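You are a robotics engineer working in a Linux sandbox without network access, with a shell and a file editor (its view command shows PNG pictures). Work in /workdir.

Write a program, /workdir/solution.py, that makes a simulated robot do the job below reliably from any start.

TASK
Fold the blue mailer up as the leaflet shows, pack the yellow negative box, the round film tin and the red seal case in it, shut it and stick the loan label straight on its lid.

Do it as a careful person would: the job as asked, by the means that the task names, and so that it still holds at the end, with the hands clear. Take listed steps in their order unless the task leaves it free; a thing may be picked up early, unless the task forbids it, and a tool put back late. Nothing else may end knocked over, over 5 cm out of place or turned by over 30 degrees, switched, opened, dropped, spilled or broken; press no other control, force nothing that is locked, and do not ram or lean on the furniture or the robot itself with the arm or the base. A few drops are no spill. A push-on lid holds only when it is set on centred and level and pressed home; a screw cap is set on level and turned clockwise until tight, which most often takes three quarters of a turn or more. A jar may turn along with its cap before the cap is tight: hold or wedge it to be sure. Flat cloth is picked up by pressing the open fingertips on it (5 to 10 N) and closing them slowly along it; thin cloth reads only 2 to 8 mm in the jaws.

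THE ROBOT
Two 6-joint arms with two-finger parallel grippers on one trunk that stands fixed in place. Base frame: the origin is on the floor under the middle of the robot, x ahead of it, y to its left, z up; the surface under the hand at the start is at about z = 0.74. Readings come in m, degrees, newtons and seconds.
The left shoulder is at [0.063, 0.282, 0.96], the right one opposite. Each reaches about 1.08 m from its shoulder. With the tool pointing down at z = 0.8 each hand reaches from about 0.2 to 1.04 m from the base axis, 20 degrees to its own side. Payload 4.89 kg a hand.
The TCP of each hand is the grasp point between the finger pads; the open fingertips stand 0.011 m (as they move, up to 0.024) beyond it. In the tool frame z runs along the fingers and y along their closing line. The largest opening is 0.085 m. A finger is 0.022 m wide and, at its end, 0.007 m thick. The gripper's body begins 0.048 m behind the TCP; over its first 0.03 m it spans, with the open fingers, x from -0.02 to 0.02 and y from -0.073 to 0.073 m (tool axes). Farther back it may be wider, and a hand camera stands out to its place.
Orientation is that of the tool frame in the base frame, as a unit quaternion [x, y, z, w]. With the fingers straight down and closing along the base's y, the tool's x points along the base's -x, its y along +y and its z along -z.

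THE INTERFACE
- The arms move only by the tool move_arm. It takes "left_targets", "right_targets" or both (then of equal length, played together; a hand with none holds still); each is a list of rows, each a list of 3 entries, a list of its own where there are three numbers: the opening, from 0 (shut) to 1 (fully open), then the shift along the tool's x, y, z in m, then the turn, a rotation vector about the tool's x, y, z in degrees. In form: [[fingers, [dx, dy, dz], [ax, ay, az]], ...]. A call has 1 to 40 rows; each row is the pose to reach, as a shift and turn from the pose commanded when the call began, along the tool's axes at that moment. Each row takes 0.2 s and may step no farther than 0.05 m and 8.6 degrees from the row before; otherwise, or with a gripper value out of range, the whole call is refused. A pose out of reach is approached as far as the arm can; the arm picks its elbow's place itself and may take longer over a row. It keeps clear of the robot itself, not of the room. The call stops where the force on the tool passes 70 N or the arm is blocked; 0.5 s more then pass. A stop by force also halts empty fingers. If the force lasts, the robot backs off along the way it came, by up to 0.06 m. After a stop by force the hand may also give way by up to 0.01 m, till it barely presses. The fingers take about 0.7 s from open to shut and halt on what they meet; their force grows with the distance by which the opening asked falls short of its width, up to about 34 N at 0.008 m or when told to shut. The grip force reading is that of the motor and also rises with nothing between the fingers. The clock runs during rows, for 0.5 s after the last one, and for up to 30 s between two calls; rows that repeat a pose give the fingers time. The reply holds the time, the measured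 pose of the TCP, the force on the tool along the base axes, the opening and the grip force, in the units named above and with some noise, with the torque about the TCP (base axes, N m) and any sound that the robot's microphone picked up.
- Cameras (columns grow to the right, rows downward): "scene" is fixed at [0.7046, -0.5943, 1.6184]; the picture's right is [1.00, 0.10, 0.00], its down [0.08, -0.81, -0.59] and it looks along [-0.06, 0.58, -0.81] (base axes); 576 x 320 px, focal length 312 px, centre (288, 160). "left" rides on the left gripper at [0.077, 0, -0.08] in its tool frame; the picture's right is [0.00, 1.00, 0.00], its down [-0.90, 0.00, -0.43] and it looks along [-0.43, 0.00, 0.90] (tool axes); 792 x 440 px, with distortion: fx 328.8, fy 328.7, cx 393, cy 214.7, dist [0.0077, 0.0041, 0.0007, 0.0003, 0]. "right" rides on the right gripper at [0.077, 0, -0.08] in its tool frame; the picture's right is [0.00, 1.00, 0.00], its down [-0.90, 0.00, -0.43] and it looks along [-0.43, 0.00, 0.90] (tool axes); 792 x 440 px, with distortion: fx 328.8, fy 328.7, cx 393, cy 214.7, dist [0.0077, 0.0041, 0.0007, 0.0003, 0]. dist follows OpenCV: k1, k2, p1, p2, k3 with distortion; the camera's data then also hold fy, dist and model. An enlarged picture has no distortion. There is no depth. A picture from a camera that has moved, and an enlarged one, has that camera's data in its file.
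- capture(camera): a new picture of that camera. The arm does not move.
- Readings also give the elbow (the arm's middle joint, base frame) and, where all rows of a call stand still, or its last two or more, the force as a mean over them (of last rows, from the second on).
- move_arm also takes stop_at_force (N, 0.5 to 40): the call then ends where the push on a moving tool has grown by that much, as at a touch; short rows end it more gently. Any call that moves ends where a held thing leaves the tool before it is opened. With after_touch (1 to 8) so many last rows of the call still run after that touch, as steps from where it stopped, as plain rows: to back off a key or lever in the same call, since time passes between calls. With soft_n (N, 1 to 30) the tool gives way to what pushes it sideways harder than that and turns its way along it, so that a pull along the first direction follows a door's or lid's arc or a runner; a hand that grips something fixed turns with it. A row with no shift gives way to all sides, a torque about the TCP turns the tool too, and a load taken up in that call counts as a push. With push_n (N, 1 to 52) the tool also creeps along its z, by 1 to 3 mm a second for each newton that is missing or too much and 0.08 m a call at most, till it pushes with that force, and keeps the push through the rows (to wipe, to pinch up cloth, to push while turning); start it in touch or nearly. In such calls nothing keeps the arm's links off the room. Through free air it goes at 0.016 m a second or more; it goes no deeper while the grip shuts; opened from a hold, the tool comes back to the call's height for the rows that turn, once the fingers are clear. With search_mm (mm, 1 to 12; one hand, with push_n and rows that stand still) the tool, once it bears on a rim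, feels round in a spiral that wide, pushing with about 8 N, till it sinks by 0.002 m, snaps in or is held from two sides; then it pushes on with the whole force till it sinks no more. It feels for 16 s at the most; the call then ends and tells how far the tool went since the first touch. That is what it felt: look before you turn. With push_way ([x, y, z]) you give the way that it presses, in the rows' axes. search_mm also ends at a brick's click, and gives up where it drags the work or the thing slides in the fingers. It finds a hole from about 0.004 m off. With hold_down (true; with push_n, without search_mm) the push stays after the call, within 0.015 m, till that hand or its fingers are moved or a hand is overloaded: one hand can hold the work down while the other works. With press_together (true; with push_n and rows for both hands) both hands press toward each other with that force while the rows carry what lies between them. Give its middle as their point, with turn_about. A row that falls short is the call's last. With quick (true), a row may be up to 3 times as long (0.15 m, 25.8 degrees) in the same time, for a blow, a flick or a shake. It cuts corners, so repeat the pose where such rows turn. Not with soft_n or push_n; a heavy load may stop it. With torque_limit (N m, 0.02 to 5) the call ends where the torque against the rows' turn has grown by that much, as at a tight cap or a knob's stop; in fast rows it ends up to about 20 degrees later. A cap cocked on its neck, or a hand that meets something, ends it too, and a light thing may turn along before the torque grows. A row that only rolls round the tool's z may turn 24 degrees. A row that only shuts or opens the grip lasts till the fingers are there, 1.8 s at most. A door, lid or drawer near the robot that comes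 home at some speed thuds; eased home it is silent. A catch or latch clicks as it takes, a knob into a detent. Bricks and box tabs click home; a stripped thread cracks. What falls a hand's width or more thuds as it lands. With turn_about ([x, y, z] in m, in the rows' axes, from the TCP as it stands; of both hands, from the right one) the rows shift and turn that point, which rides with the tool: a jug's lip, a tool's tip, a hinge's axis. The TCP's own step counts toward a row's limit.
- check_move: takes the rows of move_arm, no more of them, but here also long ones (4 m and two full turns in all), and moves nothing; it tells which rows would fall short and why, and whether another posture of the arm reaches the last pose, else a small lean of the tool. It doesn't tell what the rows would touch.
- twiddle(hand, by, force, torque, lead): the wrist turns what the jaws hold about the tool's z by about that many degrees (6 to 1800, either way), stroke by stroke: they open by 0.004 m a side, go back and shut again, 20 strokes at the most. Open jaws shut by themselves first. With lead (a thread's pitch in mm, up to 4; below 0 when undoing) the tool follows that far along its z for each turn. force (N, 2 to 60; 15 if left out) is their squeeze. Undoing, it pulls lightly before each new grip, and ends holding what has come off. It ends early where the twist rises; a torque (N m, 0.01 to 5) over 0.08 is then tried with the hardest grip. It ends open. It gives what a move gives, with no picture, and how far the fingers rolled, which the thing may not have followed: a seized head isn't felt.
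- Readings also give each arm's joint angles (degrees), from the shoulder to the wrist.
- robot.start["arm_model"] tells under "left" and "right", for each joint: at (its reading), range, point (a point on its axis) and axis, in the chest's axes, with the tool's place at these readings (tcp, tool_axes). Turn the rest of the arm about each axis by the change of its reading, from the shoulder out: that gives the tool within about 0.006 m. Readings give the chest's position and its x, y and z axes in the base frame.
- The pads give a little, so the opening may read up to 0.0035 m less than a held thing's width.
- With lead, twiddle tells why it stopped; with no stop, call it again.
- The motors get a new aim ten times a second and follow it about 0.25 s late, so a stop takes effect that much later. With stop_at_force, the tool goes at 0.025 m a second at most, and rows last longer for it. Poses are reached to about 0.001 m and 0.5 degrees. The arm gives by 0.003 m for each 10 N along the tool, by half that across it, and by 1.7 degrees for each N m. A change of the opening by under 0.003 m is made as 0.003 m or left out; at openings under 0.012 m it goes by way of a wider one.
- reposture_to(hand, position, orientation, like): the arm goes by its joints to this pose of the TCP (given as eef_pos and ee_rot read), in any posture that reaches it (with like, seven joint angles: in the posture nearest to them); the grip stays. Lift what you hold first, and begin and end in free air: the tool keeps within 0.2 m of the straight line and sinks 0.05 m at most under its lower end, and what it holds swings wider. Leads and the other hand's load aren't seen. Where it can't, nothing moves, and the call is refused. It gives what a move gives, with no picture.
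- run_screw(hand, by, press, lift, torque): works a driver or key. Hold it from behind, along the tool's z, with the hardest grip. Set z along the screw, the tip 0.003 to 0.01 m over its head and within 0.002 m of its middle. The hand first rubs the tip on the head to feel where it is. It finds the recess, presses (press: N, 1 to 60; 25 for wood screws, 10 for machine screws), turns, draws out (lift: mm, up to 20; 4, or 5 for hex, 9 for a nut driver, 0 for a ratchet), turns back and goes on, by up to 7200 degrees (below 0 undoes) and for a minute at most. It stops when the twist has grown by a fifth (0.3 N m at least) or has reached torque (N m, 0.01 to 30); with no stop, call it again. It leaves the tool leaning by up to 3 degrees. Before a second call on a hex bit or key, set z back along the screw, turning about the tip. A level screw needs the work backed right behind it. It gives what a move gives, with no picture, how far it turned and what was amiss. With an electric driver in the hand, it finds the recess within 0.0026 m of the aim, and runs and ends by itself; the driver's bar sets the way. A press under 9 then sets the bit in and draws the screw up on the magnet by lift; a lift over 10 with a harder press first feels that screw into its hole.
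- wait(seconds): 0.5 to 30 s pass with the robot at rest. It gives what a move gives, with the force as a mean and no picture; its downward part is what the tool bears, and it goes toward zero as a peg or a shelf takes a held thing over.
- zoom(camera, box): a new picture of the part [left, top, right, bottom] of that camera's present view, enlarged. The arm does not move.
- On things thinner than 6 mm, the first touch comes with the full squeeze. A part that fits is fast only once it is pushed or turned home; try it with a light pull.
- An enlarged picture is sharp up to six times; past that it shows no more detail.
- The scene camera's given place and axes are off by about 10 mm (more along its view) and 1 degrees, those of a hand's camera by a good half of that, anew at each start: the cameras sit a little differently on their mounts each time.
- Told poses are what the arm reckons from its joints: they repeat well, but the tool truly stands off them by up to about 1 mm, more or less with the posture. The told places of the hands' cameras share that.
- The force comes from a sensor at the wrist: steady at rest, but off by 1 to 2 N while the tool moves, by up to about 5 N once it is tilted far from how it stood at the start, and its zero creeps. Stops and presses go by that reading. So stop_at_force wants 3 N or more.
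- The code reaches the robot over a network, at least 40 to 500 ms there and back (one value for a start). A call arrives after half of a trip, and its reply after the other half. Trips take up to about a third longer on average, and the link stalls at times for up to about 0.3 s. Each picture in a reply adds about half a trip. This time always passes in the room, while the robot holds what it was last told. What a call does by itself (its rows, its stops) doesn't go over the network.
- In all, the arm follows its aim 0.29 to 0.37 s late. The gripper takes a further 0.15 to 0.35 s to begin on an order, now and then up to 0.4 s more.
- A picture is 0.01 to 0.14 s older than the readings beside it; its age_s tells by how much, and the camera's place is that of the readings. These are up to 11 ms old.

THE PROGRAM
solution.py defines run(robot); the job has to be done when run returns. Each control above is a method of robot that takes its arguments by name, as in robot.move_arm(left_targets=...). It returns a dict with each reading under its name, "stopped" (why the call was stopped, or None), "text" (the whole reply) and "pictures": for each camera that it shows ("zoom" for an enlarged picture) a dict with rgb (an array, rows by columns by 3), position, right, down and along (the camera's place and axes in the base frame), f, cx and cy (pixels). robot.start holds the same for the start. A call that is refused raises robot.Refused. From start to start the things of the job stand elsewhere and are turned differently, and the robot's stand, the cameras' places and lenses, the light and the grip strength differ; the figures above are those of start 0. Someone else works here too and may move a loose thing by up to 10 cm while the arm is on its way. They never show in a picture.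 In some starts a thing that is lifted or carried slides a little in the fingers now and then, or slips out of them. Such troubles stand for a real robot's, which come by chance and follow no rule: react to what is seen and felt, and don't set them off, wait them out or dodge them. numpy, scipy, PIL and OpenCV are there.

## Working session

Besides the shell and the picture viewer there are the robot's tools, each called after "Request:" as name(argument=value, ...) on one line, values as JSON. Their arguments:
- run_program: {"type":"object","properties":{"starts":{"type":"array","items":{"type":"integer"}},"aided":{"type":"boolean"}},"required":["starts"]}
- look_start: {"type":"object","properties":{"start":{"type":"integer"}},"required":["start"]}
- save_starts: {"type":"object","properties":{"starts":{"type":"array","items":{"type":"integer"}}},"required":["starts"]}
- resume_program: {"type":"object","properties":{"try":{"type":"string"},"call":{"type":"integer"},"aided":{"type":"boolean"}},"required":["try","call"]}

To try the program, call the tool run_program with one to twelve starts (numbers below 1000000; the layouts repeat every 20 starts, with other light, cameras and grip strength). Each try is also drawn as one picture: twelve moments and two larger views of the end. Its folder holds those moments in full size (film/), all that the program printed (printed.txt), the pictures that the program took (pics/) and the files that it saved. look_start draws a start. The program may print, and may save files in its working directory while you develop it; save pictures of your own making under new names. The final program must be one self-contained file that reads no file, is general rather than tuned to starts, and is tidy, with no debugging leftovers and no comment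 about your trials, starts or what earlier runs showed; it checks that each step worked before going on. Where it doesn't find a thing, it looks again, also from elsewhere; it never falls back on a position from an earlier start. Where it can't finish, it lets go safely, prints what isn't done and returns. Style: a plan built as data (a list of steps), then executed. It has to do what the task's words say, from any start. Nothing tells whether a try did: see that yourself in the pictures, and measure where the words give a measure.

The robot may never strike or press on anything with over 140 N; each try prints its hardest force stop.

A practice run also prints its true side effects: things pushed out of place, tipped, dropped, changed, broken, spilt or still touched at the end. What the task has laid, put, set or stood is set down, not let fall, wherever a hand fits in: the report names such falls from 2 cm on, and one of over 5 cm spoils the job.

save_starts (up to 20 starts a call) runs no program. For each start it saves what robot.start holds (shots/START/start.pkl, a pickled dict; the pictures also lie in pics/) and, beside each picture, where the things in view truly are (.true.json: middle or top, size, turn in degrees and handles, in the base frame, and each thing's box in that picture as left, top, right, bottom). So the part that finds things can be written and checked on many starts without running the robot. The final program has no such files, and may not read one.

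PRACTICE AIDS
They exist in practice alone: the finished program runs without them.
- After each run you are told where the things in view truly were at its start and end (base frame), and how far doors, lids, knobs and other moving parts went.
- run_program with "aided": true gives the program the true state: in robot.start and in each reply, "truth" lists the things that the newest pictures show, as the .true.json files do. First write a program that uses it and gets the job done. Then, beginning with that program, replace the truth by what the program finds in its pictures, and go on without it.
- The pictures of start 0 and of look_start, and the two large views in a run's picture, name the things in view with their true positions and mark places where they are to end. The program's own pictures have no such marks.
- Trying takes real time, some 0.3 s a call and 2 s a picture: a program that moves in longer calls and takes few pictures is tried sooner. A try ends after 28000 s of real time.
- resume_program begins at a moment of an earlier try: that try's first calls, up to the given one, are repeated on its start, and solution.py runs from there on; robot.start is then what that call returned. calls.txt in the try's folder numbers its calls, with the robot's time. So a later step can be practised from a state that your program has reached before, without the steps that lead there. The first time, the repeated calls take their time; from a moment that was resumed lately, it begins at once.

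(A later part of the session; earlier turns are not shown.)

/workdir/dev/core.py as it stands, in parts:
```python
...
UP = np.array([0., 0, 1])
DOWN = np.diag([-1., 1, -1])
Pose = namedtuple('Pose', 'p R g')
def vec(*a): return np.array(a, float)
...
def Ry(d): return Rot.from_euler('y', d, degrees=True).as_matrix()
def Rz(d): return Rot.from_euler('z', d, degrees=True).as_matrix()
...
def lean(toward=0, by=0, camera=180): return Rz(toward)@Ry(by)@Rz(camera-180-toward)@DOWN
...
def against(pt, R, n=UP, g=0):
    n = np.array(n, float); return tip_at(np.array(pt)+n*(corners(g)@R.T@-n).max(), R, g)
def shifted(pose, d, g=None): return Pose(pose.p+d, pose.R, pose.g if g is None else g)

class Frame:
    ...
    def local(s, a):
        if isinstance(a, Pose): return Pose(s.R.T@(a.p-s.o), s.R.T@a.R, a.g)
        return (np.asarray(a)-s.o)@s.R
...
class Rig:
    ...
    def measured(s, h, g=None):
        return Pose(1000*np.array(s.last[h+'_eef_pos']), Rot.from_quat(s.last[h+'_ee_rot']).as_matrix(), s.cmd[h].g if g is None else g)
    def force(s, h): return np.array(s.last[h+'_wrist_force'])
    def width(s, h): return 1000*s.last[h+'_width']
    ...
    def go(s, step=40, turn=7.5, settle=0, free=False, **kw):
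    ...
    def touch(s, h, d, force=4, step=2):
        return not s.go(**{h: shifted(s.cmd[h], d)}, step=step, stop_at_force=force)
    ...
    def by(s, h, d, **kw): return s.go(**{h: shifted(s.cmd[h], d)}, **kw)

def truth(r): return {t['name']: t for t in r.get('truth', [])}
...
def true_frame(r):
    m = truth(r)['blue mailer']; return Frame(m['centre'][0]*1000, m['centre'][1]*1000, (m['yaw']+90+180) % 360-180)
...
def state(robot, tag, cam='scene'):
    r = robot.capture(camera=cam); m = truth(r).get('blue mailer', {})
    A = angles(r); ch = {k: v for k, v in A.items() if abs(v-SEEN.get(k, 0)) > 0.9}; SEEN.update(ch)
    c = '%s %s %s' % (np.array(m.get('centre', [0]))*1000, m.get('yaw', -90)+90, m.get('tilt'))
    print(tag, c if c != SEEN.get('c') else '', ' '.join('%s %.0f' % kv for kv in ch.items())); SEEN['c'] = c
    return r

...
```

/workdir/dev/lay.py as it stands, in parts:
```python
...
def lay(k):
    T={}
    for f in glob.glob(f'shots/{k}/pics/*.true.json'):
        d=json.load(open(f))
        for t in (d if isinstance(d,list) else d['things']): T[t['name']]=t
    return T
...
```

View /workdir/start0/pics/000_scene.png

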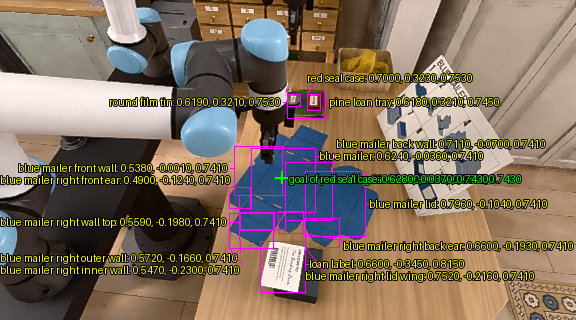

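```bash
cd /workdir; ls view | head -80; ls shots/6 shots/6/pics; cat shots/6/pics/*scene*.true.json | python3 -c "
import json,sys
d=json.load(sys.stdin)
for t in (d if isinstance(d,list) else d.get('things',d)): print(t)
" | cut -c1-330; cat dev/model.py; cat dev/srch.py; cat dev/lay.py; cat dev/rect.py
```

```text
a.png
b.png
c.png
scenes0.png
scenes1.png
shots/6:
pics
start.pkl

shots/6/pics:
000_left.json
000_left.png
000_left.true.json
000_right.json
000_right.png
000_right.true.json
000_scene.json
000_scene.png
000_scene.true.json
{'name': 'blue mailer', 'centre': [0.654, -0.052, 0.741], 'size': [0.216, 0.123, 0.003], 'yaw': -94.0, 'tilt': 0, 'foot_top_z': [0.74, 0.743], 'box': [257, 172, 340, 236]}
{'name': 'yellow negative box', 'centre': [0.72, 0.295, 0.753], 'size': [0.105, 0.048, 0.017], 'yaw': -90.0, 'tilt': 0, 'foot_top_z': [0.745, 0.762], 'box': [248, 119, 276, 141]}
{'name': 'blue mailer inside', 'top': [0.658, -0.052, 0.743], 'size': [0.172, 0.096], 'yaw': -94.0}
{'name': 'round film tin', 'centre': [0.639, 0.295, 0.753], 'size': [0.056, 0.056, 0.017], 'yaw': -90.0, 'tilt': 0, 'foot_top_z': [0.745, 0.762], 'box': [228, 129, 247, 142]}
{'name': 'red seal case', 'centre': [0.558, 0.295, 0.753], 'size': [0.07, 0.046, 0.016], 'yaw': -90.0, 'tilt': 0, 'foot_top_z': [0.745, 0.761], 'box': [200, 133, 223, 151]}
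{'name': 'loan label', 'centre': [0.679, -0.428, 0.815], 'size': [0.114, 0.092, 0.0], 'yaw': -93.0, 'tilt': 0, 'foot_top_z': [0.814, 0.816], 'box': [370, 255, 455, 320]}
{'name': 'blue mailer right outer wall', 'centre': [0.645, -0.191, 0.741], 'moves': 'turns', 'axis': [-1.0, 0.07, 0.0], 'pivot': [0.647, -0.16, 0.741], 'now': 0.0, 'shut_open': [90.0, 0.0], 'box': [290, 222, 354, 256]}
{'name': 'blue mailer right wall top', 'centre': [0.642, -0.226, 0.741], 'moves': 'turns', 'axis': [-1.0, 0.07, 0.0], 'pivot': [0.643, -0.223, 0.741], 'now': 0.0, 'shut_open': [90.0, 0.0], 'box': [304, 240, 354, 257]}
{'name': 'blue mailer right back ear', 'centre': [0.737, -0.19, 0.741], 'handles': [[0.731, -0.212, 0.741]], 'moves': 'turns', 'axis': [-1.0, 0.07, 0.0], 'pivot': [0.741, -0.163, 0.741], 'now': 0.0, 'shut_open': [90.0, 0.0], 'box': [340, 214, 369, 236]}
{'name': 'blue mailer right inner wall', 'centre': [0.64, -0.26, 0.741], 'handles': [[0.639, -0.284, 0.741]], 'moves': 'turns', 'axis': [-1.0, 0.07, 0.0], 'pivot': [0.642, -0.229, 0.741], 'now': 0.0, 'shut_open': [90.0, 0.0], 'box': [305, 242, 368, 278]}
{'name': 'blue mailer right front ear', 'centre': [0.554, -0.178, 0.741], 'handles': [[0.556, -0.2, 0.741]], 'moves': 'turns', 'axis': [-1.0, 0.07, 0.0], 'pivot': [0.554, -0.15, 0.741], 'now': -0.0, 'shut_open': [90.0, 0.0], 'box': [264, 236, 298, 259]}
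{'name': 'pine loan tray', 'centre': [0.64, 0.295, 0.745], 'size': [0.15, 0.25, 0.011], 'yaw': -90.0, 'tilt': 0, 'foot_top_z': [0.74, 0.751], 'box': [190, 118, 285, 161]}
{'name': 'blue mailer back wall', 'centre': [0.747, -0.058, 0.741], 'moves': 'turns', 'axis': [-0.07, -1.0, 0.0], 'pivot': [0.715, -0.056, 0.741], 'now': 0.0, 'shut_open': [90.0, 0.0], 'box': [301, 168, 363, 221]}
{'name': 'blue mailer front wall', 'centre': [0.561, -0.046, 0.741], 'moves': 'turns', 'axis': [0.07, 1.0, 0.0], 'pivot': [0.593, -0.048, 0.741], 'now': 0.0, 'shut_open': [90.0, 0.0], 'box': [234, 184, 289, 244]}
{'name': 'blue mailer right lid wing', 'centre': [0.831, -0.184, 0.741], 'handles': [[0.842, -0.207, 0.741]], 'moves': 'turns', 'axis': [-1.0, 0.07, 0.0], 'pivot': [0.83, -0.161, 0.741], 'now': 0.0, 'shut_open': [90.0, 0.0], 'box': [362, 200, 408, 221]}
{'name': 'blue mailer lid', 'centre': [0.838, -0.064, 0.741], 'moves': 'turns', 'axis': [-0.07, -1.0, 0.0], 'pivot': [0.778, -0.06, 0.741], 'now': 0.0, 'shut_open': [90.0, 0.0], 'box': [323, 160, 403, 212]}
import math, pickle, numpy as np, cv2
from scipy.spatial.transform import Rotation as Rot
from scipy.spatial import cKDTree
DOWN = np.array([[-1., 0, 0], [0, 1, 0], [0, 0, -1]])
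def Rz(d): return Rot.from_euler('z', d, degrees=True).as_matrix()
def Ry(d): return Rot.from_euler('y', d, degrees=True).as_matrix()
def Rx(d): return Rot.from_euler('x', d, degrees=True).as_matrix()
def tiplen(g): return float(np.interp(g, [0, .25, .5, .75, 1], [23.6, 23.6, 22, 17.6, 10.6]))
def sym(p): return p+[(x, -y) for x, y in p[::-1]]
PAN = {'base': (None, None, None, sym([(-61.5, 108.3), (61.5, 108.3)])),
 'front': ('base', (-61.5, 0), (-1, 0), sym([(-124.3, 105), (-61.5, 105)])),
 'back': ('base', (61.5, 0), (1, 0), sym([(61.5, 105), (124.5, 105)])),
 'lid': ('back', (124.5, 0), (1, 0), sym([(124.5, 98), (244, 98)])),
 'flap': ('lid', (244, 0), (1, 0), sym([(244, 92), (282, 92), (295, 86), (300, 73)]))}
for n, s in (('L', 1), ('R', -1)):
    m = lambda p: [(x, s*y) for x, y in p]
    PAN[n+'fear'] = ('front', (0, s*104.7), (0, s), m([(-64, 104.7), (-64, 160), (-67, 162.7), (-107, 162.7), (-119.5, 138), (-122, 104.7)]))
    PAN[n+'bear'] = ('back', (0, s*104.7), (0, s), m([(64, 104.7), (64, 160), (67, 162.7), (107, 162.7), (119.5, 138), (122, 104.7)]))
    PAN[n+'outer'] = ('base', (0, s*108.3), (0, s), m([(-62.5, 108.3), (-62.5, 171.4), (62.5, 171.4), (62.5, 108.3)]))
    PAN[n+'top'] = (n+'outer', (0, s*171.4), (0, s), m([(-58, 171.4), (-58, 178), (58, 178), (58, 171.4)]))
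    PAN[n+'inner'] = (n+'top', (0, s*178), (0, s), m([(-58, 178), (-55.5, 240), (55.5, 240), (58, 178)]))
    PAN[n+'wing'] = ('lid', (0, s*97.3), (0, s), m([(127, 97.3), (129, 108), (140, 123), (157, 138), (178, 151), (218, 151), (237, 97.3)]))
def frames(A):
    F = {}
    for n, (par, o, d, poly) in PAN.items():
        if par is None: F[n] = (np.eye(3), np.zeros(3)); continue
        o = np.array([*o, 1.5]); R = Rot.from_rotvec(np.cross([*d, 0], [0, 0, 1])*math.radians(A.get(n, 0))).as_matrix()
        Rp, tp = F[par]; F[n] = (Rp@R, Rp@(o-R@o)+tp)
    return F
def polys(A):
    F = frames(A); return {n: np.array([(x, y, 1.5) for x, y in PAN[n][3]])@F[n][0].T+F[n][1] for n in PAN}
def polydist(P, poly):
    poly = np.array(poly, float); a = poly; b = np.roll(poly, -1, 0); e = b-a
    w = P[:, None, :2]-a; t = np.clip((w*e).sum(-1)/np.maximum((e*e).sum(-1), 1e-9), 0, 1)
    d = np.linalg.norm(w-t[..., None]*e, axis=-1).min(1)
    cr = e[:, 0]*w[..., 1]-e[:, 1]*w[..., 0]
    inside = (cr >= 0).all(1) | (cr <= 0).all(1)
    return np.hypot(np.where(inside, 0, d), P[:, 2]-1.5)-1.5
def boxdist(P, A):
    F = frames(A); return {n: polydist((P-F[n][1])@F[n][0], PAN[n][3]) for n in PAN}
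def prism(poly, hx, step=3):
    pts = []
    for a, b in zip(poly, poly[1:]+poly[:1]):
        n = max(1, int(math.dist(a, b)/step))
        for k in range(n):
            y, z = np.array(a)+(np.array(b)-a)*k/n
            pts += [(x, y, z) for x in np.linspace(-hx, hx, max(2, int(2*hx/step)+1))]
    return np.array(pts)
_H = {}
def handpts(g):
    """tool frame, mm; returns points and a flag for the pads"""
    g = round(g, 2)
    if g in _H: return _H[g]
    w = 42.5*g; L = tiplen(g); ky = np.interp(g, [0, .5, 1], [62, 67, 70]); kz = -np.interp(g, [0, .5, 1], [62, 76, 90])
    P, pad = [], []
    for s in (1, -1):
        p = prism([(s*w, L), (s*(w+4.5), L), (s*(w+10), L-6), (s*(w+10), L-37), (s*w, L-37)], 11, 2.5); P.append(p); pad += [True]*len(p)
        p = prism([(s*(w+10), L-37), (s*(w+31), L-45), (s*ky, kz), (s*36, -85), (s*8, -48), (s*(w+3), L-40)], 16, 4); P.append(p); pad += [False]*len(p)
    q = [prism([(-20, -48), (20, -48), (40, -75), (38, -100), (-38, -100), (-40, -75)], 20, 6)]
    q.append(np.array([(38*math.cos(a), 38*math.sin(a), -z) for a in np.linspace(0, 6.283, 24) for z in range(100, 316, 10)]))
    q.append(prism([(-22, -83), (22, -83), (22, -120), (-22, -120)], 12, 6)+[-42, 0, 0])
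    q.append(prism([(-22, -82), (22, -82), (22, -115), (-22, -115)], 17, 6)+[82, 0, 0])
    q.append(prism([(-15, -105), (15, -105), (15, -125), (-15, -125)], 14, 6)+[52, 0, 0])
    for p in q: P.append(p); pad += [False]*len(p)
    _H[g] = np.vstack(P), np.array(pad); return _H[g]
def place(tip, R, g=0, off=(0, 0)):
    return np.array(tip, float)-R@[off[0], off[1], tiplen(g)], R, g
def hand(pose):
    p, R, g = pose; P, pad = handpts(g); return P@R.T+p, pad
ARM = pickle.load(open('/workdir/shots/0/start.pkl', 'rb'))['arm_model']
J = [0, 1, 3, 4, 5, 6]
def fk(h, q):
    m = ARM[h]; R = np.eye(3); t = np.array([0, 0, .96]); pts = []; ax = []
    for j, a in zip(J, q):
        o = np.array(m['point'][j]); w = np.array(m['axis'][j]); w = w/np.linalg.norm(w)
        pts.append(R@o+t); ax.append(R@w)
        Rj = Rot.from_rotvec(w*math.radians(a-m['at'][j])).as_matrix(); t = R@(o-Rj@o)+t; R = R@Rj
    return R@m['tcp']+t, R@np.array(m['tool_axes']).T, np.array(pts), np.array(ax)
def ik(h, p, R, q=None):
    q = np.array([ARM[h]['at'][j] for j in J] if q is None else q, float)
    for it in range(150):
        p0, R0, pts, ax = fk(h, q); e = np.r_[p-p0, 0.3*Rot.from_matrix(R@R0.T).as_rotvec()]
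        if np.linalg.norm(e) < 1e-4: break
        Jm = np.vstack([np.cross(ax, p0-pts).T, 0.3*ax.T]); d = np.degrees(np.linalg.solve(Jm.T@Jm+1e-4*np.eye(6), Jm.T@e))
        q += d*min(1, 8/abs(d).max()); q[2] = max(q[2], 2)
    return q, np.linalg.norm(e)
def links(h, q):
    p, R, pts, ax = fk(h, q); n = ax[1]*np.sign(ax[1]@(pts[2]-pts[1]))
    w1 = pts[3]; w2 = pts[4]; w3 = p-R[:, 2]*.242; el = pts[2]
    return [(pts[1], el-n*.133, .058), (el-n*.16, el+n*.06, .06), (el, w1, .045), (w1+n*.045, w2-n*.02, .042), (w2-(w3-w2)*.65, w3, .042)]
def linkpts(h, q):
    return np.array([(*(a+(b-a)*t), r) for a, b, r in links(h, q) for t in np.linspace(0, 1, 14)])
def report(tag, A, c=(0.6, 0, 0), q0={}, **H):
    """clearances (mm): hand to panels (pads apart), table, other hand; joint angles"""
    out = [tag]; W = {}; Q = {}; Rw = Rz(c[2]); o = np.array([c[0], c[1], .74])
    for h, pose in H.items():
        P, pad = hand(pose); D = boxdist(P, A)
        body = sorted((d[~pad].min(), n) for n, d in D.items())[:2]; pads = sorted((d[pad].min(), n) for n, d in D.items())[:2]
        q, e = ik(h, o+Rw@pose[0]/1000, Rw@pose[1], q0.get(h)); Q[h] = q; L = linkpts(h, q); L = np.c_[(L[:, :3]-o)@Rw*1000, L[:, 3]*1000]
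        W[h] = np.vstack([np.c_[P, 0*P[:, 0]], L]); la = min((d-L[:, 3]).min() for d in boxdist(L[:, :3], A).values())
        f = lambda v: ' '.join('%s %.0f' % (n, d) for d, n in v)
        out.append('%s: pad[%s] body[%s] z %.0f arm %.0f q %s%s' % (h[0], f(pads), f(body), P[~pad, 2].min(), la, q.round().astype(int).tolist(), ' UNREACH %.3f' % e if e > 1e-3 else ''))
    if len(W) == 2:
        a, b = W['left'], W['right']; hb = b[:, 3] == 0
        d1 = (cKDTree(b[hb, :3]).query(a[:, :3])[0]-a[:, 3]).min()
        d2 = (np.linalg.norm(a[:, None, :3]-b[None, ~hb, :3], axis=-1)-a[:, None, 3]-b[None, ~hb, 3]).min()
        out.append('gap %.0f' % min(d1, d2))
    print(' | '.join(out)); return Q
def draw(A, H, S=1.3):
    ims = []
    for U, V, u0, v0 in (((1, 0, 0), (0, 0, -1), 170, 330), ((0, -1, 0), (0, 0, -1), 250, 330), ((0, -1, 0), (-1, 0, 0), 250, 200)):
        im = np.full((int(340*S), int(500*S) if u0 == 250 else int(420*S), 3), 255, np.uint8); pr = lambda P: np.int32(np.c_[P@U+u0, P@V+v0]*S)
        for pose, col in zip(H, ((0, 0, 220), (0, 150, 0))):
            for u, v in pr(hand(pose)[0]): cv2.circle(im, (int(u), int(v)), 0, col)
        for P in polys(A).values(): cv2.polylines(im, [pr(P)], True, (255, 60, 0), 1)
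        ims.append(im)
    return np.hstack(ims)
def lean(toward, by, cam):
    """tool leaning its top by `by` deg toward azimuth `toward`; camera at azimuth `cam` before leaning"""
    return Rz(toward)@Ry(by)@Rz(-toward)@Rz(cam-180)@DOWN
import sys; sys.path.insert(0,'/workdir/dev')
from model import *
_S={}
def sparse(g):
    g=round(g,1)
    if g not in _S:
        P,pad=handpts(g); k=np.unique(np.round(P/np.where(pad,5,9)[:,None]).astype(int)+pad[:,None]*1000,axis=0,return_index=True)[1]; _S[g]=P[k],pad[k]
    return _S[g]
def hp(pose):
    p,R,g=pose; P,pad=sparse(g); return P@R.T+p,pad
def clear(pose,A,touch=(),only=None):
    """least clearance of the hand to the panels; pads may touch those named"""
    P,pad=hp(pose); F=frames(A); best=(P[~pad,2].min()+10,'table')
    for n in (only or PAN):
        Q=P[~pad] if n in touch else P
        d=polydist((Q-F[n][1])@F[n][0],PAN[n][3]).min()
        if n=='base' : d+=10
        if d<best[0]: best=(d,n)
    return best
def gap(a,b): return cKDTree(hp(a)[0]).query(hp(b)[0])[0].min()
def corners(g):
    w=42.5*g; return np.array([(x,s*(w+y),z) for x in(-11,11) for s in(-1,1) for y,z in((0,0),(4.5,0),(10,-6))])
def against(pt,R,n,g=0):
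    """fingertip centre over pt, backed off along n (outward normal) till it only touches"""
    n=np.array(n,float); h=(corners(g)@R.T@-n).max(); return place(np.array(pt)+n*h,R,g)
def face(A,name,X,Y,side=-1):
    R,t=frames(A)[name]; return R@[X,Y,1.5+1.5*side]+t,R[:,2]*side
def push(name,X,Y,R,g=0,**A):
    P,n=face(A,name,X,Y); return against(P,R,n,g)
def reach(h,pose,c=(600,0,0)):
    Rw=Rz(c[2]); q,e=ik(h,np.array([c[0],c[1],740])/1000+Rw@pose[0]/1000,Rw@pose[1]); return q.round().astype(int).tolist() if e<1e-3 else None
import json,glob,sys,numpy as np,cv2
sys.path.insert(0,'dev')
from model import *
def lay(k):
    T={}
    for f in glob.glob(f'shots/{k}/pics/*.true.json'):
        d=json.load(open(f))
        for t in (d if isinstance(d,list) else d['things']): T[t['name']]=t
    return T
if __name__=='__main__':
  ims=[]
  for k in range(20):
    T=lay(k); m=T['blue mailer']; im=np.full((230,300,3),255,np.uint8)
    pr=lambda P:np.int32(np.c_[150-P[:,1]*.22,290-P[:,0]*.22-20])
    c=np.array(m['centre'][:2])*1000; yaw=m['yaw']+90
    for P in polys({}).values(): cv2.polylines(im,[pr((P@Rz(yaw).T)[:,:2]+c)],True,(255,60,0),1)
    s='%2d box %4.0f %4.0f %4.0f'%(k,*c,yaw)
    for n,col in (('pine loan tray',(0,150,0)),('label feeder',(0,0,0)),('loan label',(0,0,255))):
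        if n in T:
            t=T[n]; a,b=np.array(t['size'][:2])*500; q=np.array([[a,b,0],[a,-b,0],[-a,-b,0],[-a,b,0]])@Rz(t['yaw']).T
            cv2.polylines(im,[pr(q[:,:2]+np.array(t['centre'][:2])*1000)],True,col,1); s+=' | %s %4.0f %4.0f %4.0f'%(n[-6:],*np.array(t['centre'][:2])*1000,t['yaw'])
    for x in (400,600,800): cv2.line(im,(0,int(270-x*.22)),(8,int(270-x*.22)),(0,0,0))
    cv2.putText(im,str(k),(10,20),0,.6,(0,0,0)); cv2.rectangle(im,(0,0),(299,229),(180,180,180)); ims.append(im); print(s)
  cv2.imwrite('view/a.png',np.vstack([np.hstack(ims[i:i+5]) for i in range(0,20,5)]))
import json,cv2,numpy as np
def loadpic(f):
    d=json.load(open(f[:-4]+'.json')); d['rgb']=cv2.imread(f)[:,:,::-1].copy(); return d
def proj(pic,P):
    P=np.asarray(P,float)-np.array(pic['position'])
    z=P@np.array(pic['along']); x=P@np.array(pic['right'])/z; y=P@np.array(pic['down'])/z
    if 'dist' in pic:
        k1,k2,p1,p2,k3=pic['dist']; r2=x*x+y*y; s=1+k1*r2+k2*r2*r2+k3*r2**3
        x,y=x*s+2*p1*x*y+p2*(r2+2*x*x), y*s+p1*(r2+2*y*y)+2*p2*x*y
    return np.stack([pic['cx']+pic['f']*x,pic['cy']+pic.get('fy',pic['f'])*y],-1)
def rect(pic,c,yaw,z,xr,yr,res):
    X,Y=np.meshgrid(np.arange(xr[1],xr[0],-res),np.arange(yr[1],yr[0],-res),indexing='ij')
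    a=np.radians(yaw)
    P=np.stack([c[0]+X*np.cos(a)-Y*np.sin(a),c[1]+X*np.sin(a)+Y*np.cos(a),z+0*X],-1)
    uv=proj(pic,P).astype(np.float32)
    return cv2.remap(pic['rgb'],uv[...,0],uv[...,1],cv2.INTER_LINEAR)
```

```bash
cd /workdir; python3 dev/lay.py; python3 - <<'E'
import sys; sys.path.insert(0,'dev')
from lay import *
for k in range(20):
    T=lay(k); print(k,[ (n[:6],[round(1000*v) for v in T[n]['centre'][:2]],T[n]['yaw'],[round(1000*v) for v in T[n]['size']]) for n in ('yellow negative box','round film tin','red seal case') if n in T])
print(set(n for k in range(20) for n in lay(k)))
E
```

```text
 0 box  624  -36  -22 | n tray  618  321   92 |  label  660 -345  -94
 1 box  696   64   37 | n tray  690  395  -90 | feeder  775 -293  -84 |  label  739 -297  -84
 2 box  551  -99  -19 | n tray  590  245  -90 |  label  625 -392 -126
 3 box  468   39  -11 | n tray  540  395  -90 |  label  574 -287  -91
 4 box  612   18   30 | n tray  590  345  -90 |  label  579 -391  -71
 5 box  672    7  -17 | n tray  718  389   54 | feeder  774 -331  -88 |  label  737 -332  -88
 6 box  654  -52   -4 | n tray  640  295  -90 |  label  679 -428  -93
 7 box  617  -91   26 | n tray  640  295  -90 | feeder  691 -426  -78 |  label  655 -434  -78
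 8 box  539  -15  -21 | n tray  590  345  -90 |  label  619 -337  -83
 9 box  568  -66  -41 | n tray  506  351  -31 |  label  582 -382  -94
10 box  623    6   -6 |  label  730 -295  -63
11 box  552  132  -32 | n tray  516  463   11 |  label  592 -265  -97
12 box  455    9   -8 |  label  564 -357  -93
13 box  656  -49  -20 | n tray  690  345  -90 |  label  704 -366  -89
14 box  561  -51  -48 | n tray  540  245  -90 | feeder  592 -463  -84 |  label  555 -467  -84
15 box  566  -48  -12 | n tray  628  276  -92 |  label  536 -405  -94
16 box  681 -129   16 | n tray  740  245  -90 |  label  720 -472 -103
17 box  647    0   11 | n tray  690  345  -90 |  label  711 -365  -76
18 box  524  107   13 | n tray  555  451   77 |  label  574 -291  -65
19 box  661   99   -8 | n tray  669  490    7 | feeder  710 -233  -74 |  label  674 -244  -74
0 [('yellow', [538, 319], 92.0, [105, 48, 17]), ('round ', [619, 321], 92.0, [56, 56, 17]), ('red se', [700, 323], 92.0, [70, 46, 16])]
1 [('yellow', [770, 395], -90.0, [105, 48, 17]), ('round ', [689, 395], -90.0, [56, 56, 17]), ('red se', [608, 395], -90.0, [70, 46, 16])]
2 [('yellow', [670, 245], -90.0, [105, 48, 17]), ('round ', [589, 245], -90.0, [56, 56, 17]), ('red se', [508, 245], -90.0, [70, 46, 16])]
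3 [('yellow', [620, 395], -90.0, [105, 48, 17]), ('round ', [539, 395], -90.0, [56, 56, 17]), ('red se', [458, 395], -90.0, [70, 46, 16])]
4 [('yellow', [670, 345], -90.0, [105, 48, 17]), ('round ', [589, 345], -90.0, [56, 56, 17]), ('red se', [508, 345], -90.0, [70, 46, 16])]
5 [('yellow', [653, 436], 54.0, [105, 48, 17]), ('round ', [719, 388], 54.0, [56, 56, 17]), ('red se', [784, 341], 54.0, [70, 46, 16])]
6 [('yellow', [720, 295], -90.0, [105, 48, 17]), ('round ', [639, 295], -90.0, [56, 56, 17]), ('red se', [558, 295], -90.0, [70, 46, 16])]
7 [('yellow', [720, 295], -90.0, [105, 48, 17]), ('round ', [639, 295], -90.0, [56, 56, 17]), ('red se', [558, 295], -90.0, [70, 46, 16])]
8 [('yellow', [670, 345], -90.0, [105, 48, 17]), ('round ', [589, 345], -90.0, [56, 56, 17]), ('red se', [508, 345], -90.0, [70, 46, 16])]
9 [('yellow', [547, 420], -31.0, [105, 48, 17]), ('round ', [505, 350], -31.0, [56, 56, 17]), ('red se', [464, 281], -31.0, [70, 46, 16])]
10 [('yellow', [664, 367], 175.0, [105, 48, 17]), ('round ', [671, 448], 175.0, [56, 56, 17]), ('red se', [678, 529], 175.0, [70, 46, 16])]
11 [('yellow', [502, 542], 11.0, [105, 48, 17]), ('round ', [516, 462], 11.0, [56, 56, 17]), ('red se', [531, 382], 11.0, [70, 46, 16])]
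12 [('yellow', [620, 345], -90.0, [105, 48, 17]), ('round ', [539, 345], -90.0, [56, 56, 17]), ('red se', [458, 345], -90.0, [70, 46, 16])]
13 [('yellow', [770, 345], -90.0, [105, 48, 17]), ('round ', [689, 345], -90.0, [56, 56, 17]), ('red se', [608, 345], -90.0, [70, 46, 16])]
14 [('yellow', [620, 245], -90.0, [105, 48, 17]), ('round ', [539, 245], -90.0, [56, 56, 17]), ('red se', [458, 245], -90.0, [70, 46, 16])]
15 [('yellow', [708, 273], -92.0, [105, 48, 17]), ('round ', [627, 276], -92.0, [56, 56, 17]), ('red se', [546, 279], -92.0, [70, 46, 16])]
16 [('yellow', [820, 245], -90.0, [105, 48, 17]), ('round ', [739, 245], -90.0, [56, 56, 17]), ('red se', [658, 245], -90.0, [70, 46, 16])]
17 [('yellow', [770, 345], -90.0, [105, 48, 17]), ('round ', [689, 345], -90.0, [56, 56, 17]), ('red se', [608, 345], -90.0, [70, 46, 16])]
18 [('yellow', [477, 469], 77.0, [105, 48, 17]), ('round ', [556, 451], 77.0, [56, 56, 17]), ('red se', [635, 432], 77.0, [70, 46, 16])]
19 [('yellow', [659, 569], 7.0, [105, 48, 17]), ('round ', [669, 489], 7.0, [56, 56, 17]), ('red se', [679, 408], 7.0, [70, 46, 16])]
{'small yellow t-shirt', 'blue mailer inside', 'round film tin', 'blue mailer lid', 'yellow negative box', 'blue mailer left back ear', 'pine loan tray', 'blue mailer back wall', 'blue mailer left inner wall', 'blue mailer left lid wing', 'blue mailer', 'blue mailer front wall', 'blue mailer right lid wing', 'red seal case', 'blue mailer left outer wall', 'blue mailer right back ear', 'blue mailer right wall top', 'blue mailer tuck flap', 'blue mailer left front ear', 'loan label', 'small linen hamper', 'blue mailer left wall top', 'label feeder', 'blue mailer right outer wall', 'blue mailer right front ear', 'blue mailer right inner wall'}
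```

View /workdir/view/a.png

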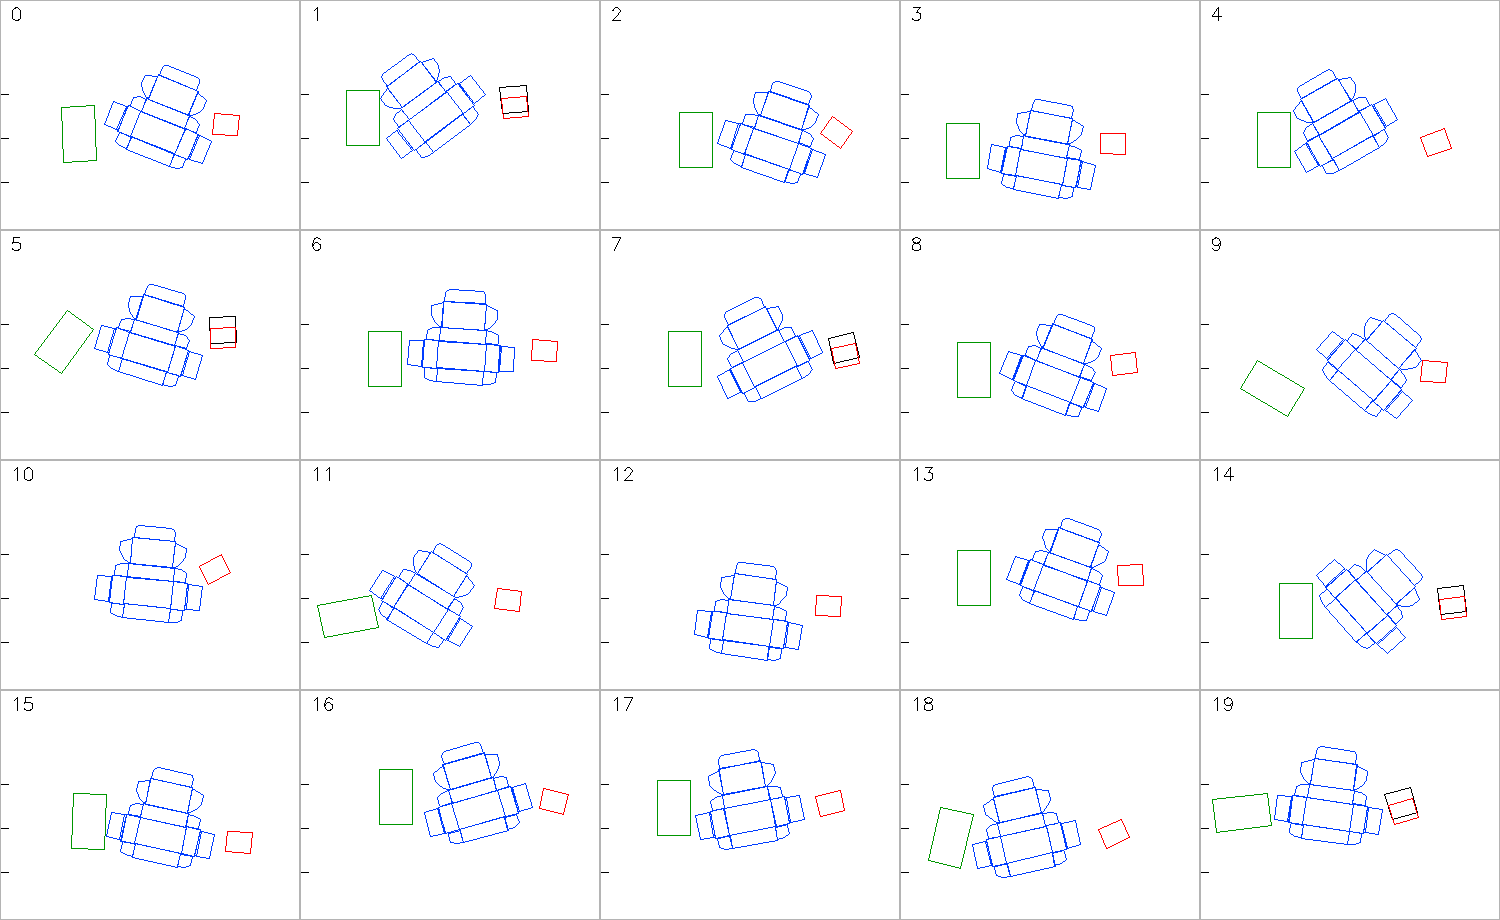

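```bash
cd /workdir
cat > dev/pack.py <<'E'
ITEMS = {'yellow negative box': (48, (3.5, -30), -64), 'round film tin': (56, (26, 30), 62), 'red seal case': (46, (-12, 3), None)}
def items(robot, tag, B, cam):
    r = robot.capture(camera=cam); T = truth(r)
    print(tag, [(n[:5], B.local(1000*np.array(T[n]['centre'])), round((T[n]['yaw']-B.yaw+90) % 180-90), T[n].get('tilt')) for n in ITEMS if n in T], 'box', B.local(1000*np.array(T['blue mailer']['centre'])) if 'blue mailer' in T else '')
    return T
def looking(P, dist, camera=180, tilt=0):
    R = Rz(camera-180)@DOWN@Ry(25.5+tilt); along = R@vec(-.43, 0, .903)
    return Pose(np.array(P, float)-dist*along-R@vec(77, 0, -80), R, 1.)
def pack(robot, rig, B, n):
    w, (X, Y), Y2 = ITEMS[n]; h = 'left'
    rig.go(left=looking(vec(620, 300, 745), 300)); t = items(robot, 'tray', B, h)[n]
    F = Frame(t['centre'][0]*1000, t['centre'][1]*1000, (t['yaw']+100) % 180-100, 745); R = lean(180, 15, 180); g = (w+16)/85
    p = against((0, 0, 2.5), R, g=w/85)
    rig.go(left=F([shifted(p, 70*UP, g)])); robot.capture(camera=h)
    rig.go(left=F(p._replace(g=g)), step=15); rig.go(left=F(p._replace(g=(w-10)/85)), settle=2)
    print('grip', rig.width(h), rig.last['left_grasp_force'], rig.force(h)); items(robot, 'gripped', B, h)
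    rig.by(h, 90*UP, step=15); q = against((X, Y, 5.5), R, g=w/85)._replace(g=rig.cmd[h].g)
    rig.go(left=B(shifted(q, 95*UP)), step=25); print('grip', rig.width(h), rig.last['left_grasp_force'], rig.force(h)); items(robot, 'over', B, h); items(robot, 'over', B, 'right')
    print(rig.go(left=B(shifted(q, 6*UP)), step=10, stop_at_force=5), rig.force(h))
    print(rig.touch(h, -12*UP), B.local(rig.measured(h)).p-q.p)
    rig.go(left=shifted(rig.cmd[h], .5*UP, (w+7)/85), settle=3); items(robot, 'set', B, h); rig.by(h, 90*UP, step=15); items(robot, 'up', B, 'right')
    if Y2:
        s = np.sign(Y2); P = lambda y, z: against((X, y-s*(w/2+10), z), R)
        rig.go(left=B([P(Y-6*s, 90), P(Y-6*s, 90), P(Y-6*s, 90), P(Y-6*s, 6)]), step=15)
        rig.go(left=B([P(Y2, 6), P(Y2, 6), P(Y2-5*s, 6), P(Y2-5*s, 100)]), step=8); items(robot, 'pushed', B, 'right')
E
cat dev/core.py dev/walls.py dev/lid.py dev/pack.py - > solution.py <<'E'
def run(robot):
    rig = Rig(robot)
    B = true_frame(state(robot, 'walls'))
    rig.go(left=shifted(rig.cmd['left'], 80*UP), right=shifted(rig.cmd['right'], 80*UP))
    rig.go(right=B(looking((0, 0, 0), 330, 270, -25)._replace(g=1)))
    rig.by('right', vec(0, -60, 0))
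    for n in ITEMS: pack(robot, rig, B, n)
    rig.go(left=B(looking((0, 0, 0), 250, 180, -10))); items(robot, 'end', B, 'left')
E
```

```text
(no output)
```

Request:
resume_program(try="026_start6", call=374, aided=true)

```text
start 6: the program ran to its end; ended at 539 s after 63 calls; force stops 0; side effects: loan box flap is still touched; picture: runs/031_start6/film.png
truly, at the start (base frame, m): blue mailer middle [0.654, -0.052, 0.741], turned -94.0 degrees; yellow negative box middle [0.72, 0.295, 0.753], turned -90.0 degrees; blue mailer inside top [0.658, -0.052, 0.743], turned -94.0 degrees; round film tin middle [0.639, 0.295, 0.753], turned -90.0 degrees; red seal case middle [0.558, 0.295, 0.753], turned -90.0 degrees; loan label middle [0.679, -0.428, 0.815], turned -93.0 degrees; blue mailer right outer wall middle [0.645, -0.191, 0.741], turned to 0.0 degrees (shut 90.0, open 0.0); blue mailer right wall top middle [0.642, -0.226, 0.741], turned to 0.0 degrees (shut 90.0, open 0.0); blue mailer right back ear middle [0.737, -0.19, 0.741], turned to 0.0 degrees (shut 90.0, open 0.0); blue mailer right inner wall middle [0.64, -0.26, 0.741], turned to 0.0 degrees (shut 90.0, open 0.0); blue mailer right front ear middle [0.554, -0.178, 0.741], turned to -0.0 degrees (shut 90.0, open 0.0); pine loan tray middle [0.64, 0.295, 0.745], turned -90.0 degrees; blue mailer back wall middle [0.747, -0.058, 0.741], turned to 0.0 degrees (shut 90.0, open 0.0); blue mailer front wall middle [0.561, -0.046, 0.741], turned to 0.0 degrees (shut 90.0, open 0.0); blue mailer right lid wing middle [0.831, -0.184, 0.741], turned to 0.0 degrees (shut 90.0, open 0.0); blue mailer lid middle [0.838, -0.064, 0.741], turned to 0.0 degrees (shut 90.0,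 open 0.0)
truly, at the end (base frame, m): blue mailer middle [0.651, -0.06, 0.75], turned -96.0 degrees; yellow negative box middle [0.645, -0.118, 0.76], turned 4.0 degrees; blue mailer inside top [0.656, -0.06, 0.751], turned -96.0 degrees; round film tin middle [0.661, 0.009, 0.76], turned -1.0 degrees; red seal case middle [0.633, -0.041, 0.763], turned -6.0 degrees; loan label middle [0.679, -0.428, 0.815], turned -93.0 degrees; blue mailer lid middle [0.737, -0.069, 0.862], turned to -5.8 degrees (shut 90.0, open 0.0); blue mailer tuck flap middle [0.731, -0.068, 0.938], turned to 62.7 degrees (shut 90.0, open 0.0); blue mailer front wall middle [0.595, -0.054, 0.79], turned to 89.5 degrees (shut 90.0, open 0.0); blue mailer left wall top middle [0.672, 0.044, 0.812], turned to 91.0 degrees (shut 90.0, open 0.0); blue mailer right lid wing middle [0.724, -0.189, 0.863], turned to 0.0 degrees (shut 90.0, open 0.0); blue mailer right wall top middle [0.649, -0.165, 0.813], turned to 79.0 degrees (shut 90.0, open 0.0); blue mailer back wall middle [0.717, -0.067, 0.773], turned to 89.4 degrees (shut 90.0, open 0.0); blue mailer left inner wall middle [0.667, 0.041, 0.782], turned to 88.3 degrees (shut 90.0, open 0.0); blue mailer left front ear middle [0.633, 0.048, 0.785], turned to 89.5 degrees (shut 90.0, open 0.0); blue mailer left outer wall middle [0.668, 0.048, 0.782], turned to 89.6 degrees (shut 90.0, open 0.0)
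truly, parts that move: blue mailer right outer wall turns from 90 (shut) to 0 (open) degrees: 0 at the start, 0 to 89.7 on the way, 89.7 at the end; blue mailer right wall top turns from 90 (shut) to 0 (open) degrees: 0 at the start, 0 to 79 on the way, 79 at the end; blue mailer right back ear turns from 90 (shut) to 0 (open) degrees: 0 at the start, 0 to 89.6 on the way, 89.6 at the end; blue mailer right inner wall turns from 90 (shut) to 0 (open) degrees: 0 at the start, 0 to 100.2 on the way, 100.2 at the end; blue mailer right front ear turns from 90 (shut) to 0 (open) degrees: -0 at the start, -0 to 89.6 on the way, 89.6 at the end; blue mailer back wall turns from 90 (shut) to 0 (open) degrees: 0 at the start, 0 to 89.4 on the way, 89.4 at the end; blue mailer front wall turns from 90 (shut) to 0 (open) degrees: 0 at the start, 0 to 89.5 on the way, 89.5 at the end; blue mailer right lid wing turns from 90 (shut) to 0 (open) degrees: 0 at the start, 0 to 0 on the way, 0 at the end
-2.3  1. ]
up [('yello', array([  6. , -27.8,  41. ]), -1, 36)] box [21.1 -2.3  1. ]
pushed [('yello', array([ 14.3, -64.5,  11. ]), 6, 0)] box [21.2 -6.3  1. ]
tray [('yello', array([ 14.3, -64.5,  11. ]), 6, 0), ('round', array([ -3.2, 348.1,  13. ]), -88, 0), ('red s', array([-84.1, 345.3,  13. ]), -88, 0)] box [21.2 -6.3  1. ]
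grip 55.599999999999994 18.9 [ 0.3 -0.3 -0.3]
gripped [('yello', array([ 14.3, -64.5,  11. ]), 6, 0), ('round', array([ -4.1, 348.1,  13. ]), -88, 0), ('red s', array([-84.1, 345.3,  13. ]), -88, 0)] box [21.2 -6.3  1. ]
grip 55.599999999999994 19.2 [ 0.  -0.1 -1.5]
over [('yello', array([ 14.3, -64.5,  11. ]), 6, 0), ('round', array([ 26. ,  28.9, 105. ]), 0, 0)] box [21.2 -6.3  1. ]
over [('yello', array([ 14.3, -64.5,  11. ]), 6, 0), ('round', array([ 26. ,  29.9, 105. ]), 0, 0)] box [21.2 -6.3  1. ]
True [ 0.3 -0.2 -1. ]
True [-0.  -0.5  1. ]
set [('yello', array([ 14.3, -64.5,  11. ]), 6, 0), ('round', array([25. , 29.9, 11. ]), 0, 0)] box [21.2 -6.3  1. ]
up [('yello', array([ 14.3, -64.5,  11. ]), 6, 0), ('round', array([25. , 29.9, 11. ]), 0, 0)] box [21.2 -6.3  1. ]
pushed [('yello', array([ 14.3, -64.5,  11. ]), 6, 0), ('round', array([26.8, 63. , 11. ]), 1, 0)] box [21.2 -6.3  1. ]
tray [('yello', array([ 14.3, -64.5,  11. ]), 6, 0), ('round', array([26.8, 63. , 11. ]), 1, 0), ('red s', array([-84.1, 345.3,  13. ]), -88, 0)] box [21.2 -6.3  1. ]
grip 46.0 20.3 [-0.2  0.2 -0.7]
gripped [('yello', array([ 14.3, -64.5,  11. ]), 6, 0), ('round', array([26.8, 63. , 11. ]), 1, 0), ('red s', array([-84.1, 345.3,  13. ]), -88, 0)] box [21.2 -6.3  1. ]
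grip 46.0 20.0 [-0.1 -0.1 -1.1]
over [('yello', array([ 14.3, -64.5,  11. ]), 6, 0), ('round', array([26.8, 63. , 11. ]), 1, 0), ('red s', array([-11.1,   3.6, 107. ]), 0, 0)] box [21.2 -6.3  1. ]
over [('yello', array([ 14.3, -64.5,  11. ]), 6, 0), ('round', array([26.8, 63. , 11. ]), 1, 0), ('red s', array([-11.1,   3.6, 107. ]), 0, 0)] box [21.2 -6.3  1. ]
False [ 0.1  0.  -1. ]
True [-0.   0.9 59.7]
set [('yello', array([ 14.3, -64.5,  11. ]), 6, 0), ('round', array([26.8, 63. , 11. ]), 1, 0), ('red s', array([ 0.6, 12. , 11. ]), -4, 0)] box [21.2 -6.3  1. ]
up [('yello', array([ 14.3, -64.5,  11. ]), 6, 0), ('round', array([26.8, 63. , 11. ]), 1, 0), ('red s', array([ 0.6, 12. , 11. ]), -4, 0)] box [21.2 -6.3  1. ]
end [('yello', array([ 17.3, -64.4,  20. ]), 6, 8), ('round', array([28.8, 63. , 20. ]), 1, 8), ('red s', array([ 2.6, 12.1, 23. ]), -4, 8)] box [21.2 -6.3 10. ]
```

```bash
cd /workdir; cut -c1-220 runs/031_start6/printed.txt | head -24; ls runs/031_start6/pics | tr '\n' ' '
```

```text
walls [630. -53. 741.] -2.0 0 Lbear 90 Linner 88 Louter 90 Ltop 91 Rinner 100 Router 90 Rtop 79
tray [('yello', array([ 77.8, 350.9,  13. ]), -88, 0), ('round', array([ -3.2, 348.1,  13. ]), -88, 0), ('red s', array([-84.1, 345.3,  13. ]), -88, 0)] box [6.8 5.2 1. ]
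grip 47.199999999999996 19.0 [ 0.  -0.1  0.1]
gripped [('yello', array([ 77.8, 350.9,  13. ]), -88, 0), ('round', array([ -3.2, 348.1,  13. ]), -88, 0), ('red s', array([-84.1, 345.3,  13. ]), -88, 0)] box [6.8 5.2 1. ]
grip 47.199999999999996 18.7 [ 0.  -0.2 -1.3]
over [('yello', array([  3. , -29.9, 106. ]), 0, 0)] box [21.1 -2.3  1. ]
over [('yello', array([  3. , -29.9, 106. ]), 0, 0)] box [21.1 -2.3  1. ]
False [ 0.  -0.4 -1.3]
True [ 0.  -0.1 59.3]
set [('yello', array([  6. , -27.8,  41. ]), -1, 36)] box [21.1 -2.3  1. ]
up [('yello', array([  6. , -27.8,  41. ]), -1, 36)] box [21.1 -2.3  1. ]
pushed [('yello', array([ 14.3, -64.5,  11. ]), 6, 0)] box [21.2 -6.3  1. ]
tray [('yello', array([ 14.3, -64.5,  11. ]), 6, 0), ('round', array([ -3.2, 348.1,  13. ]), -88, 0), ('red s', array([-84.1, 345.3,  13. ]), -88, 0)] box [21.2 -6.3  1. ]
grip 55.599999999999994 18.9 [ 0.3 -0.3 -0.3]
gripped [('yello', array([ 14.3, -64.5,  11. ]), 6, 0), ('round', array([ -4.1, 348.1,  13. ]), -88, 0), ('red s', array([-84.1, 345.3,  13. ]), -88, 0)] box [21.2 -6.3  1. ]
grip 55.599999999999994 19.2 [ 0.  -0.1 -1.5]
over [('yello', array([ 14.3, -64.5,  11. ]), 6, 0), ('round', array([ 26. ,  28.9, 105. ]), 0, 0)] box [21.2 -6.3  1. ]
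over [('yello', array([ 14.3, -64.5,  11. ]), 6, 0), ('round', array([ 26. ,  29.9, 105. ]), 0, 0)] box [21.2 -6.3  1. ]
True [ 0.3 -0.2 -1. ]
True [-0.  -0.5  1. ]
set [('yello', array([ 14.3, -64.5,  11. ]), 6, 0), ('round', array([25. , 29.9, 11. ]), 0, 0)] box [21.2 -6.3  1. ]
up [('yello', array([ 14.3, -64.5,  11. ]), 6, 0), ('round', array([25. , 29.9, 11. ]), 0, 0)] box [21.2 -6.3  1. ]
pushed [('yello', array([ 14.3, -64.5,  11. ]), 6, 0), ('round', array([26.8, 63. , 11. ]), 1, 0)] box [21.2 -6.3  1. ]
tray [('yello', array([ 14.3, -64.5,  11. ]), 6, 0), ('round', array([26.8, 63. , 11. ]), 1, 0), ('red s', array([-84.1, 345.3,  13. ]), -88, 0)] box [21.2 -6.3  1. ]
424_zoom.json 424_zoom.png 425_scene.json 425_scene.png 430_left.json 430_left.png 432_left.json 432_left.png 435_left.json 435_left.png 438_left.json 438_left.png 439_right.json 439_right.png 444_left.json 444_left.png 446_right.json 446_right.png 449_right.json 449_right.png 451_left.json 451_left.png 453_left.json 453_left.png 456_left.json 456_left.png 460_left.json 460_left.png 461_right.json 461_right.png 465_left.json 465_left.png 467_right.json 467_right.png 470_right.json 470_right.png 472_left.json 472_left.png 474_left.json 474_left.png 478_left.json 478_left.png 481_left.json 481_left.png 482_right.json 482_right.png 486_left.json 486_left.png 488_right.json 488_right.png 490_left.json 490_left.png 
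```

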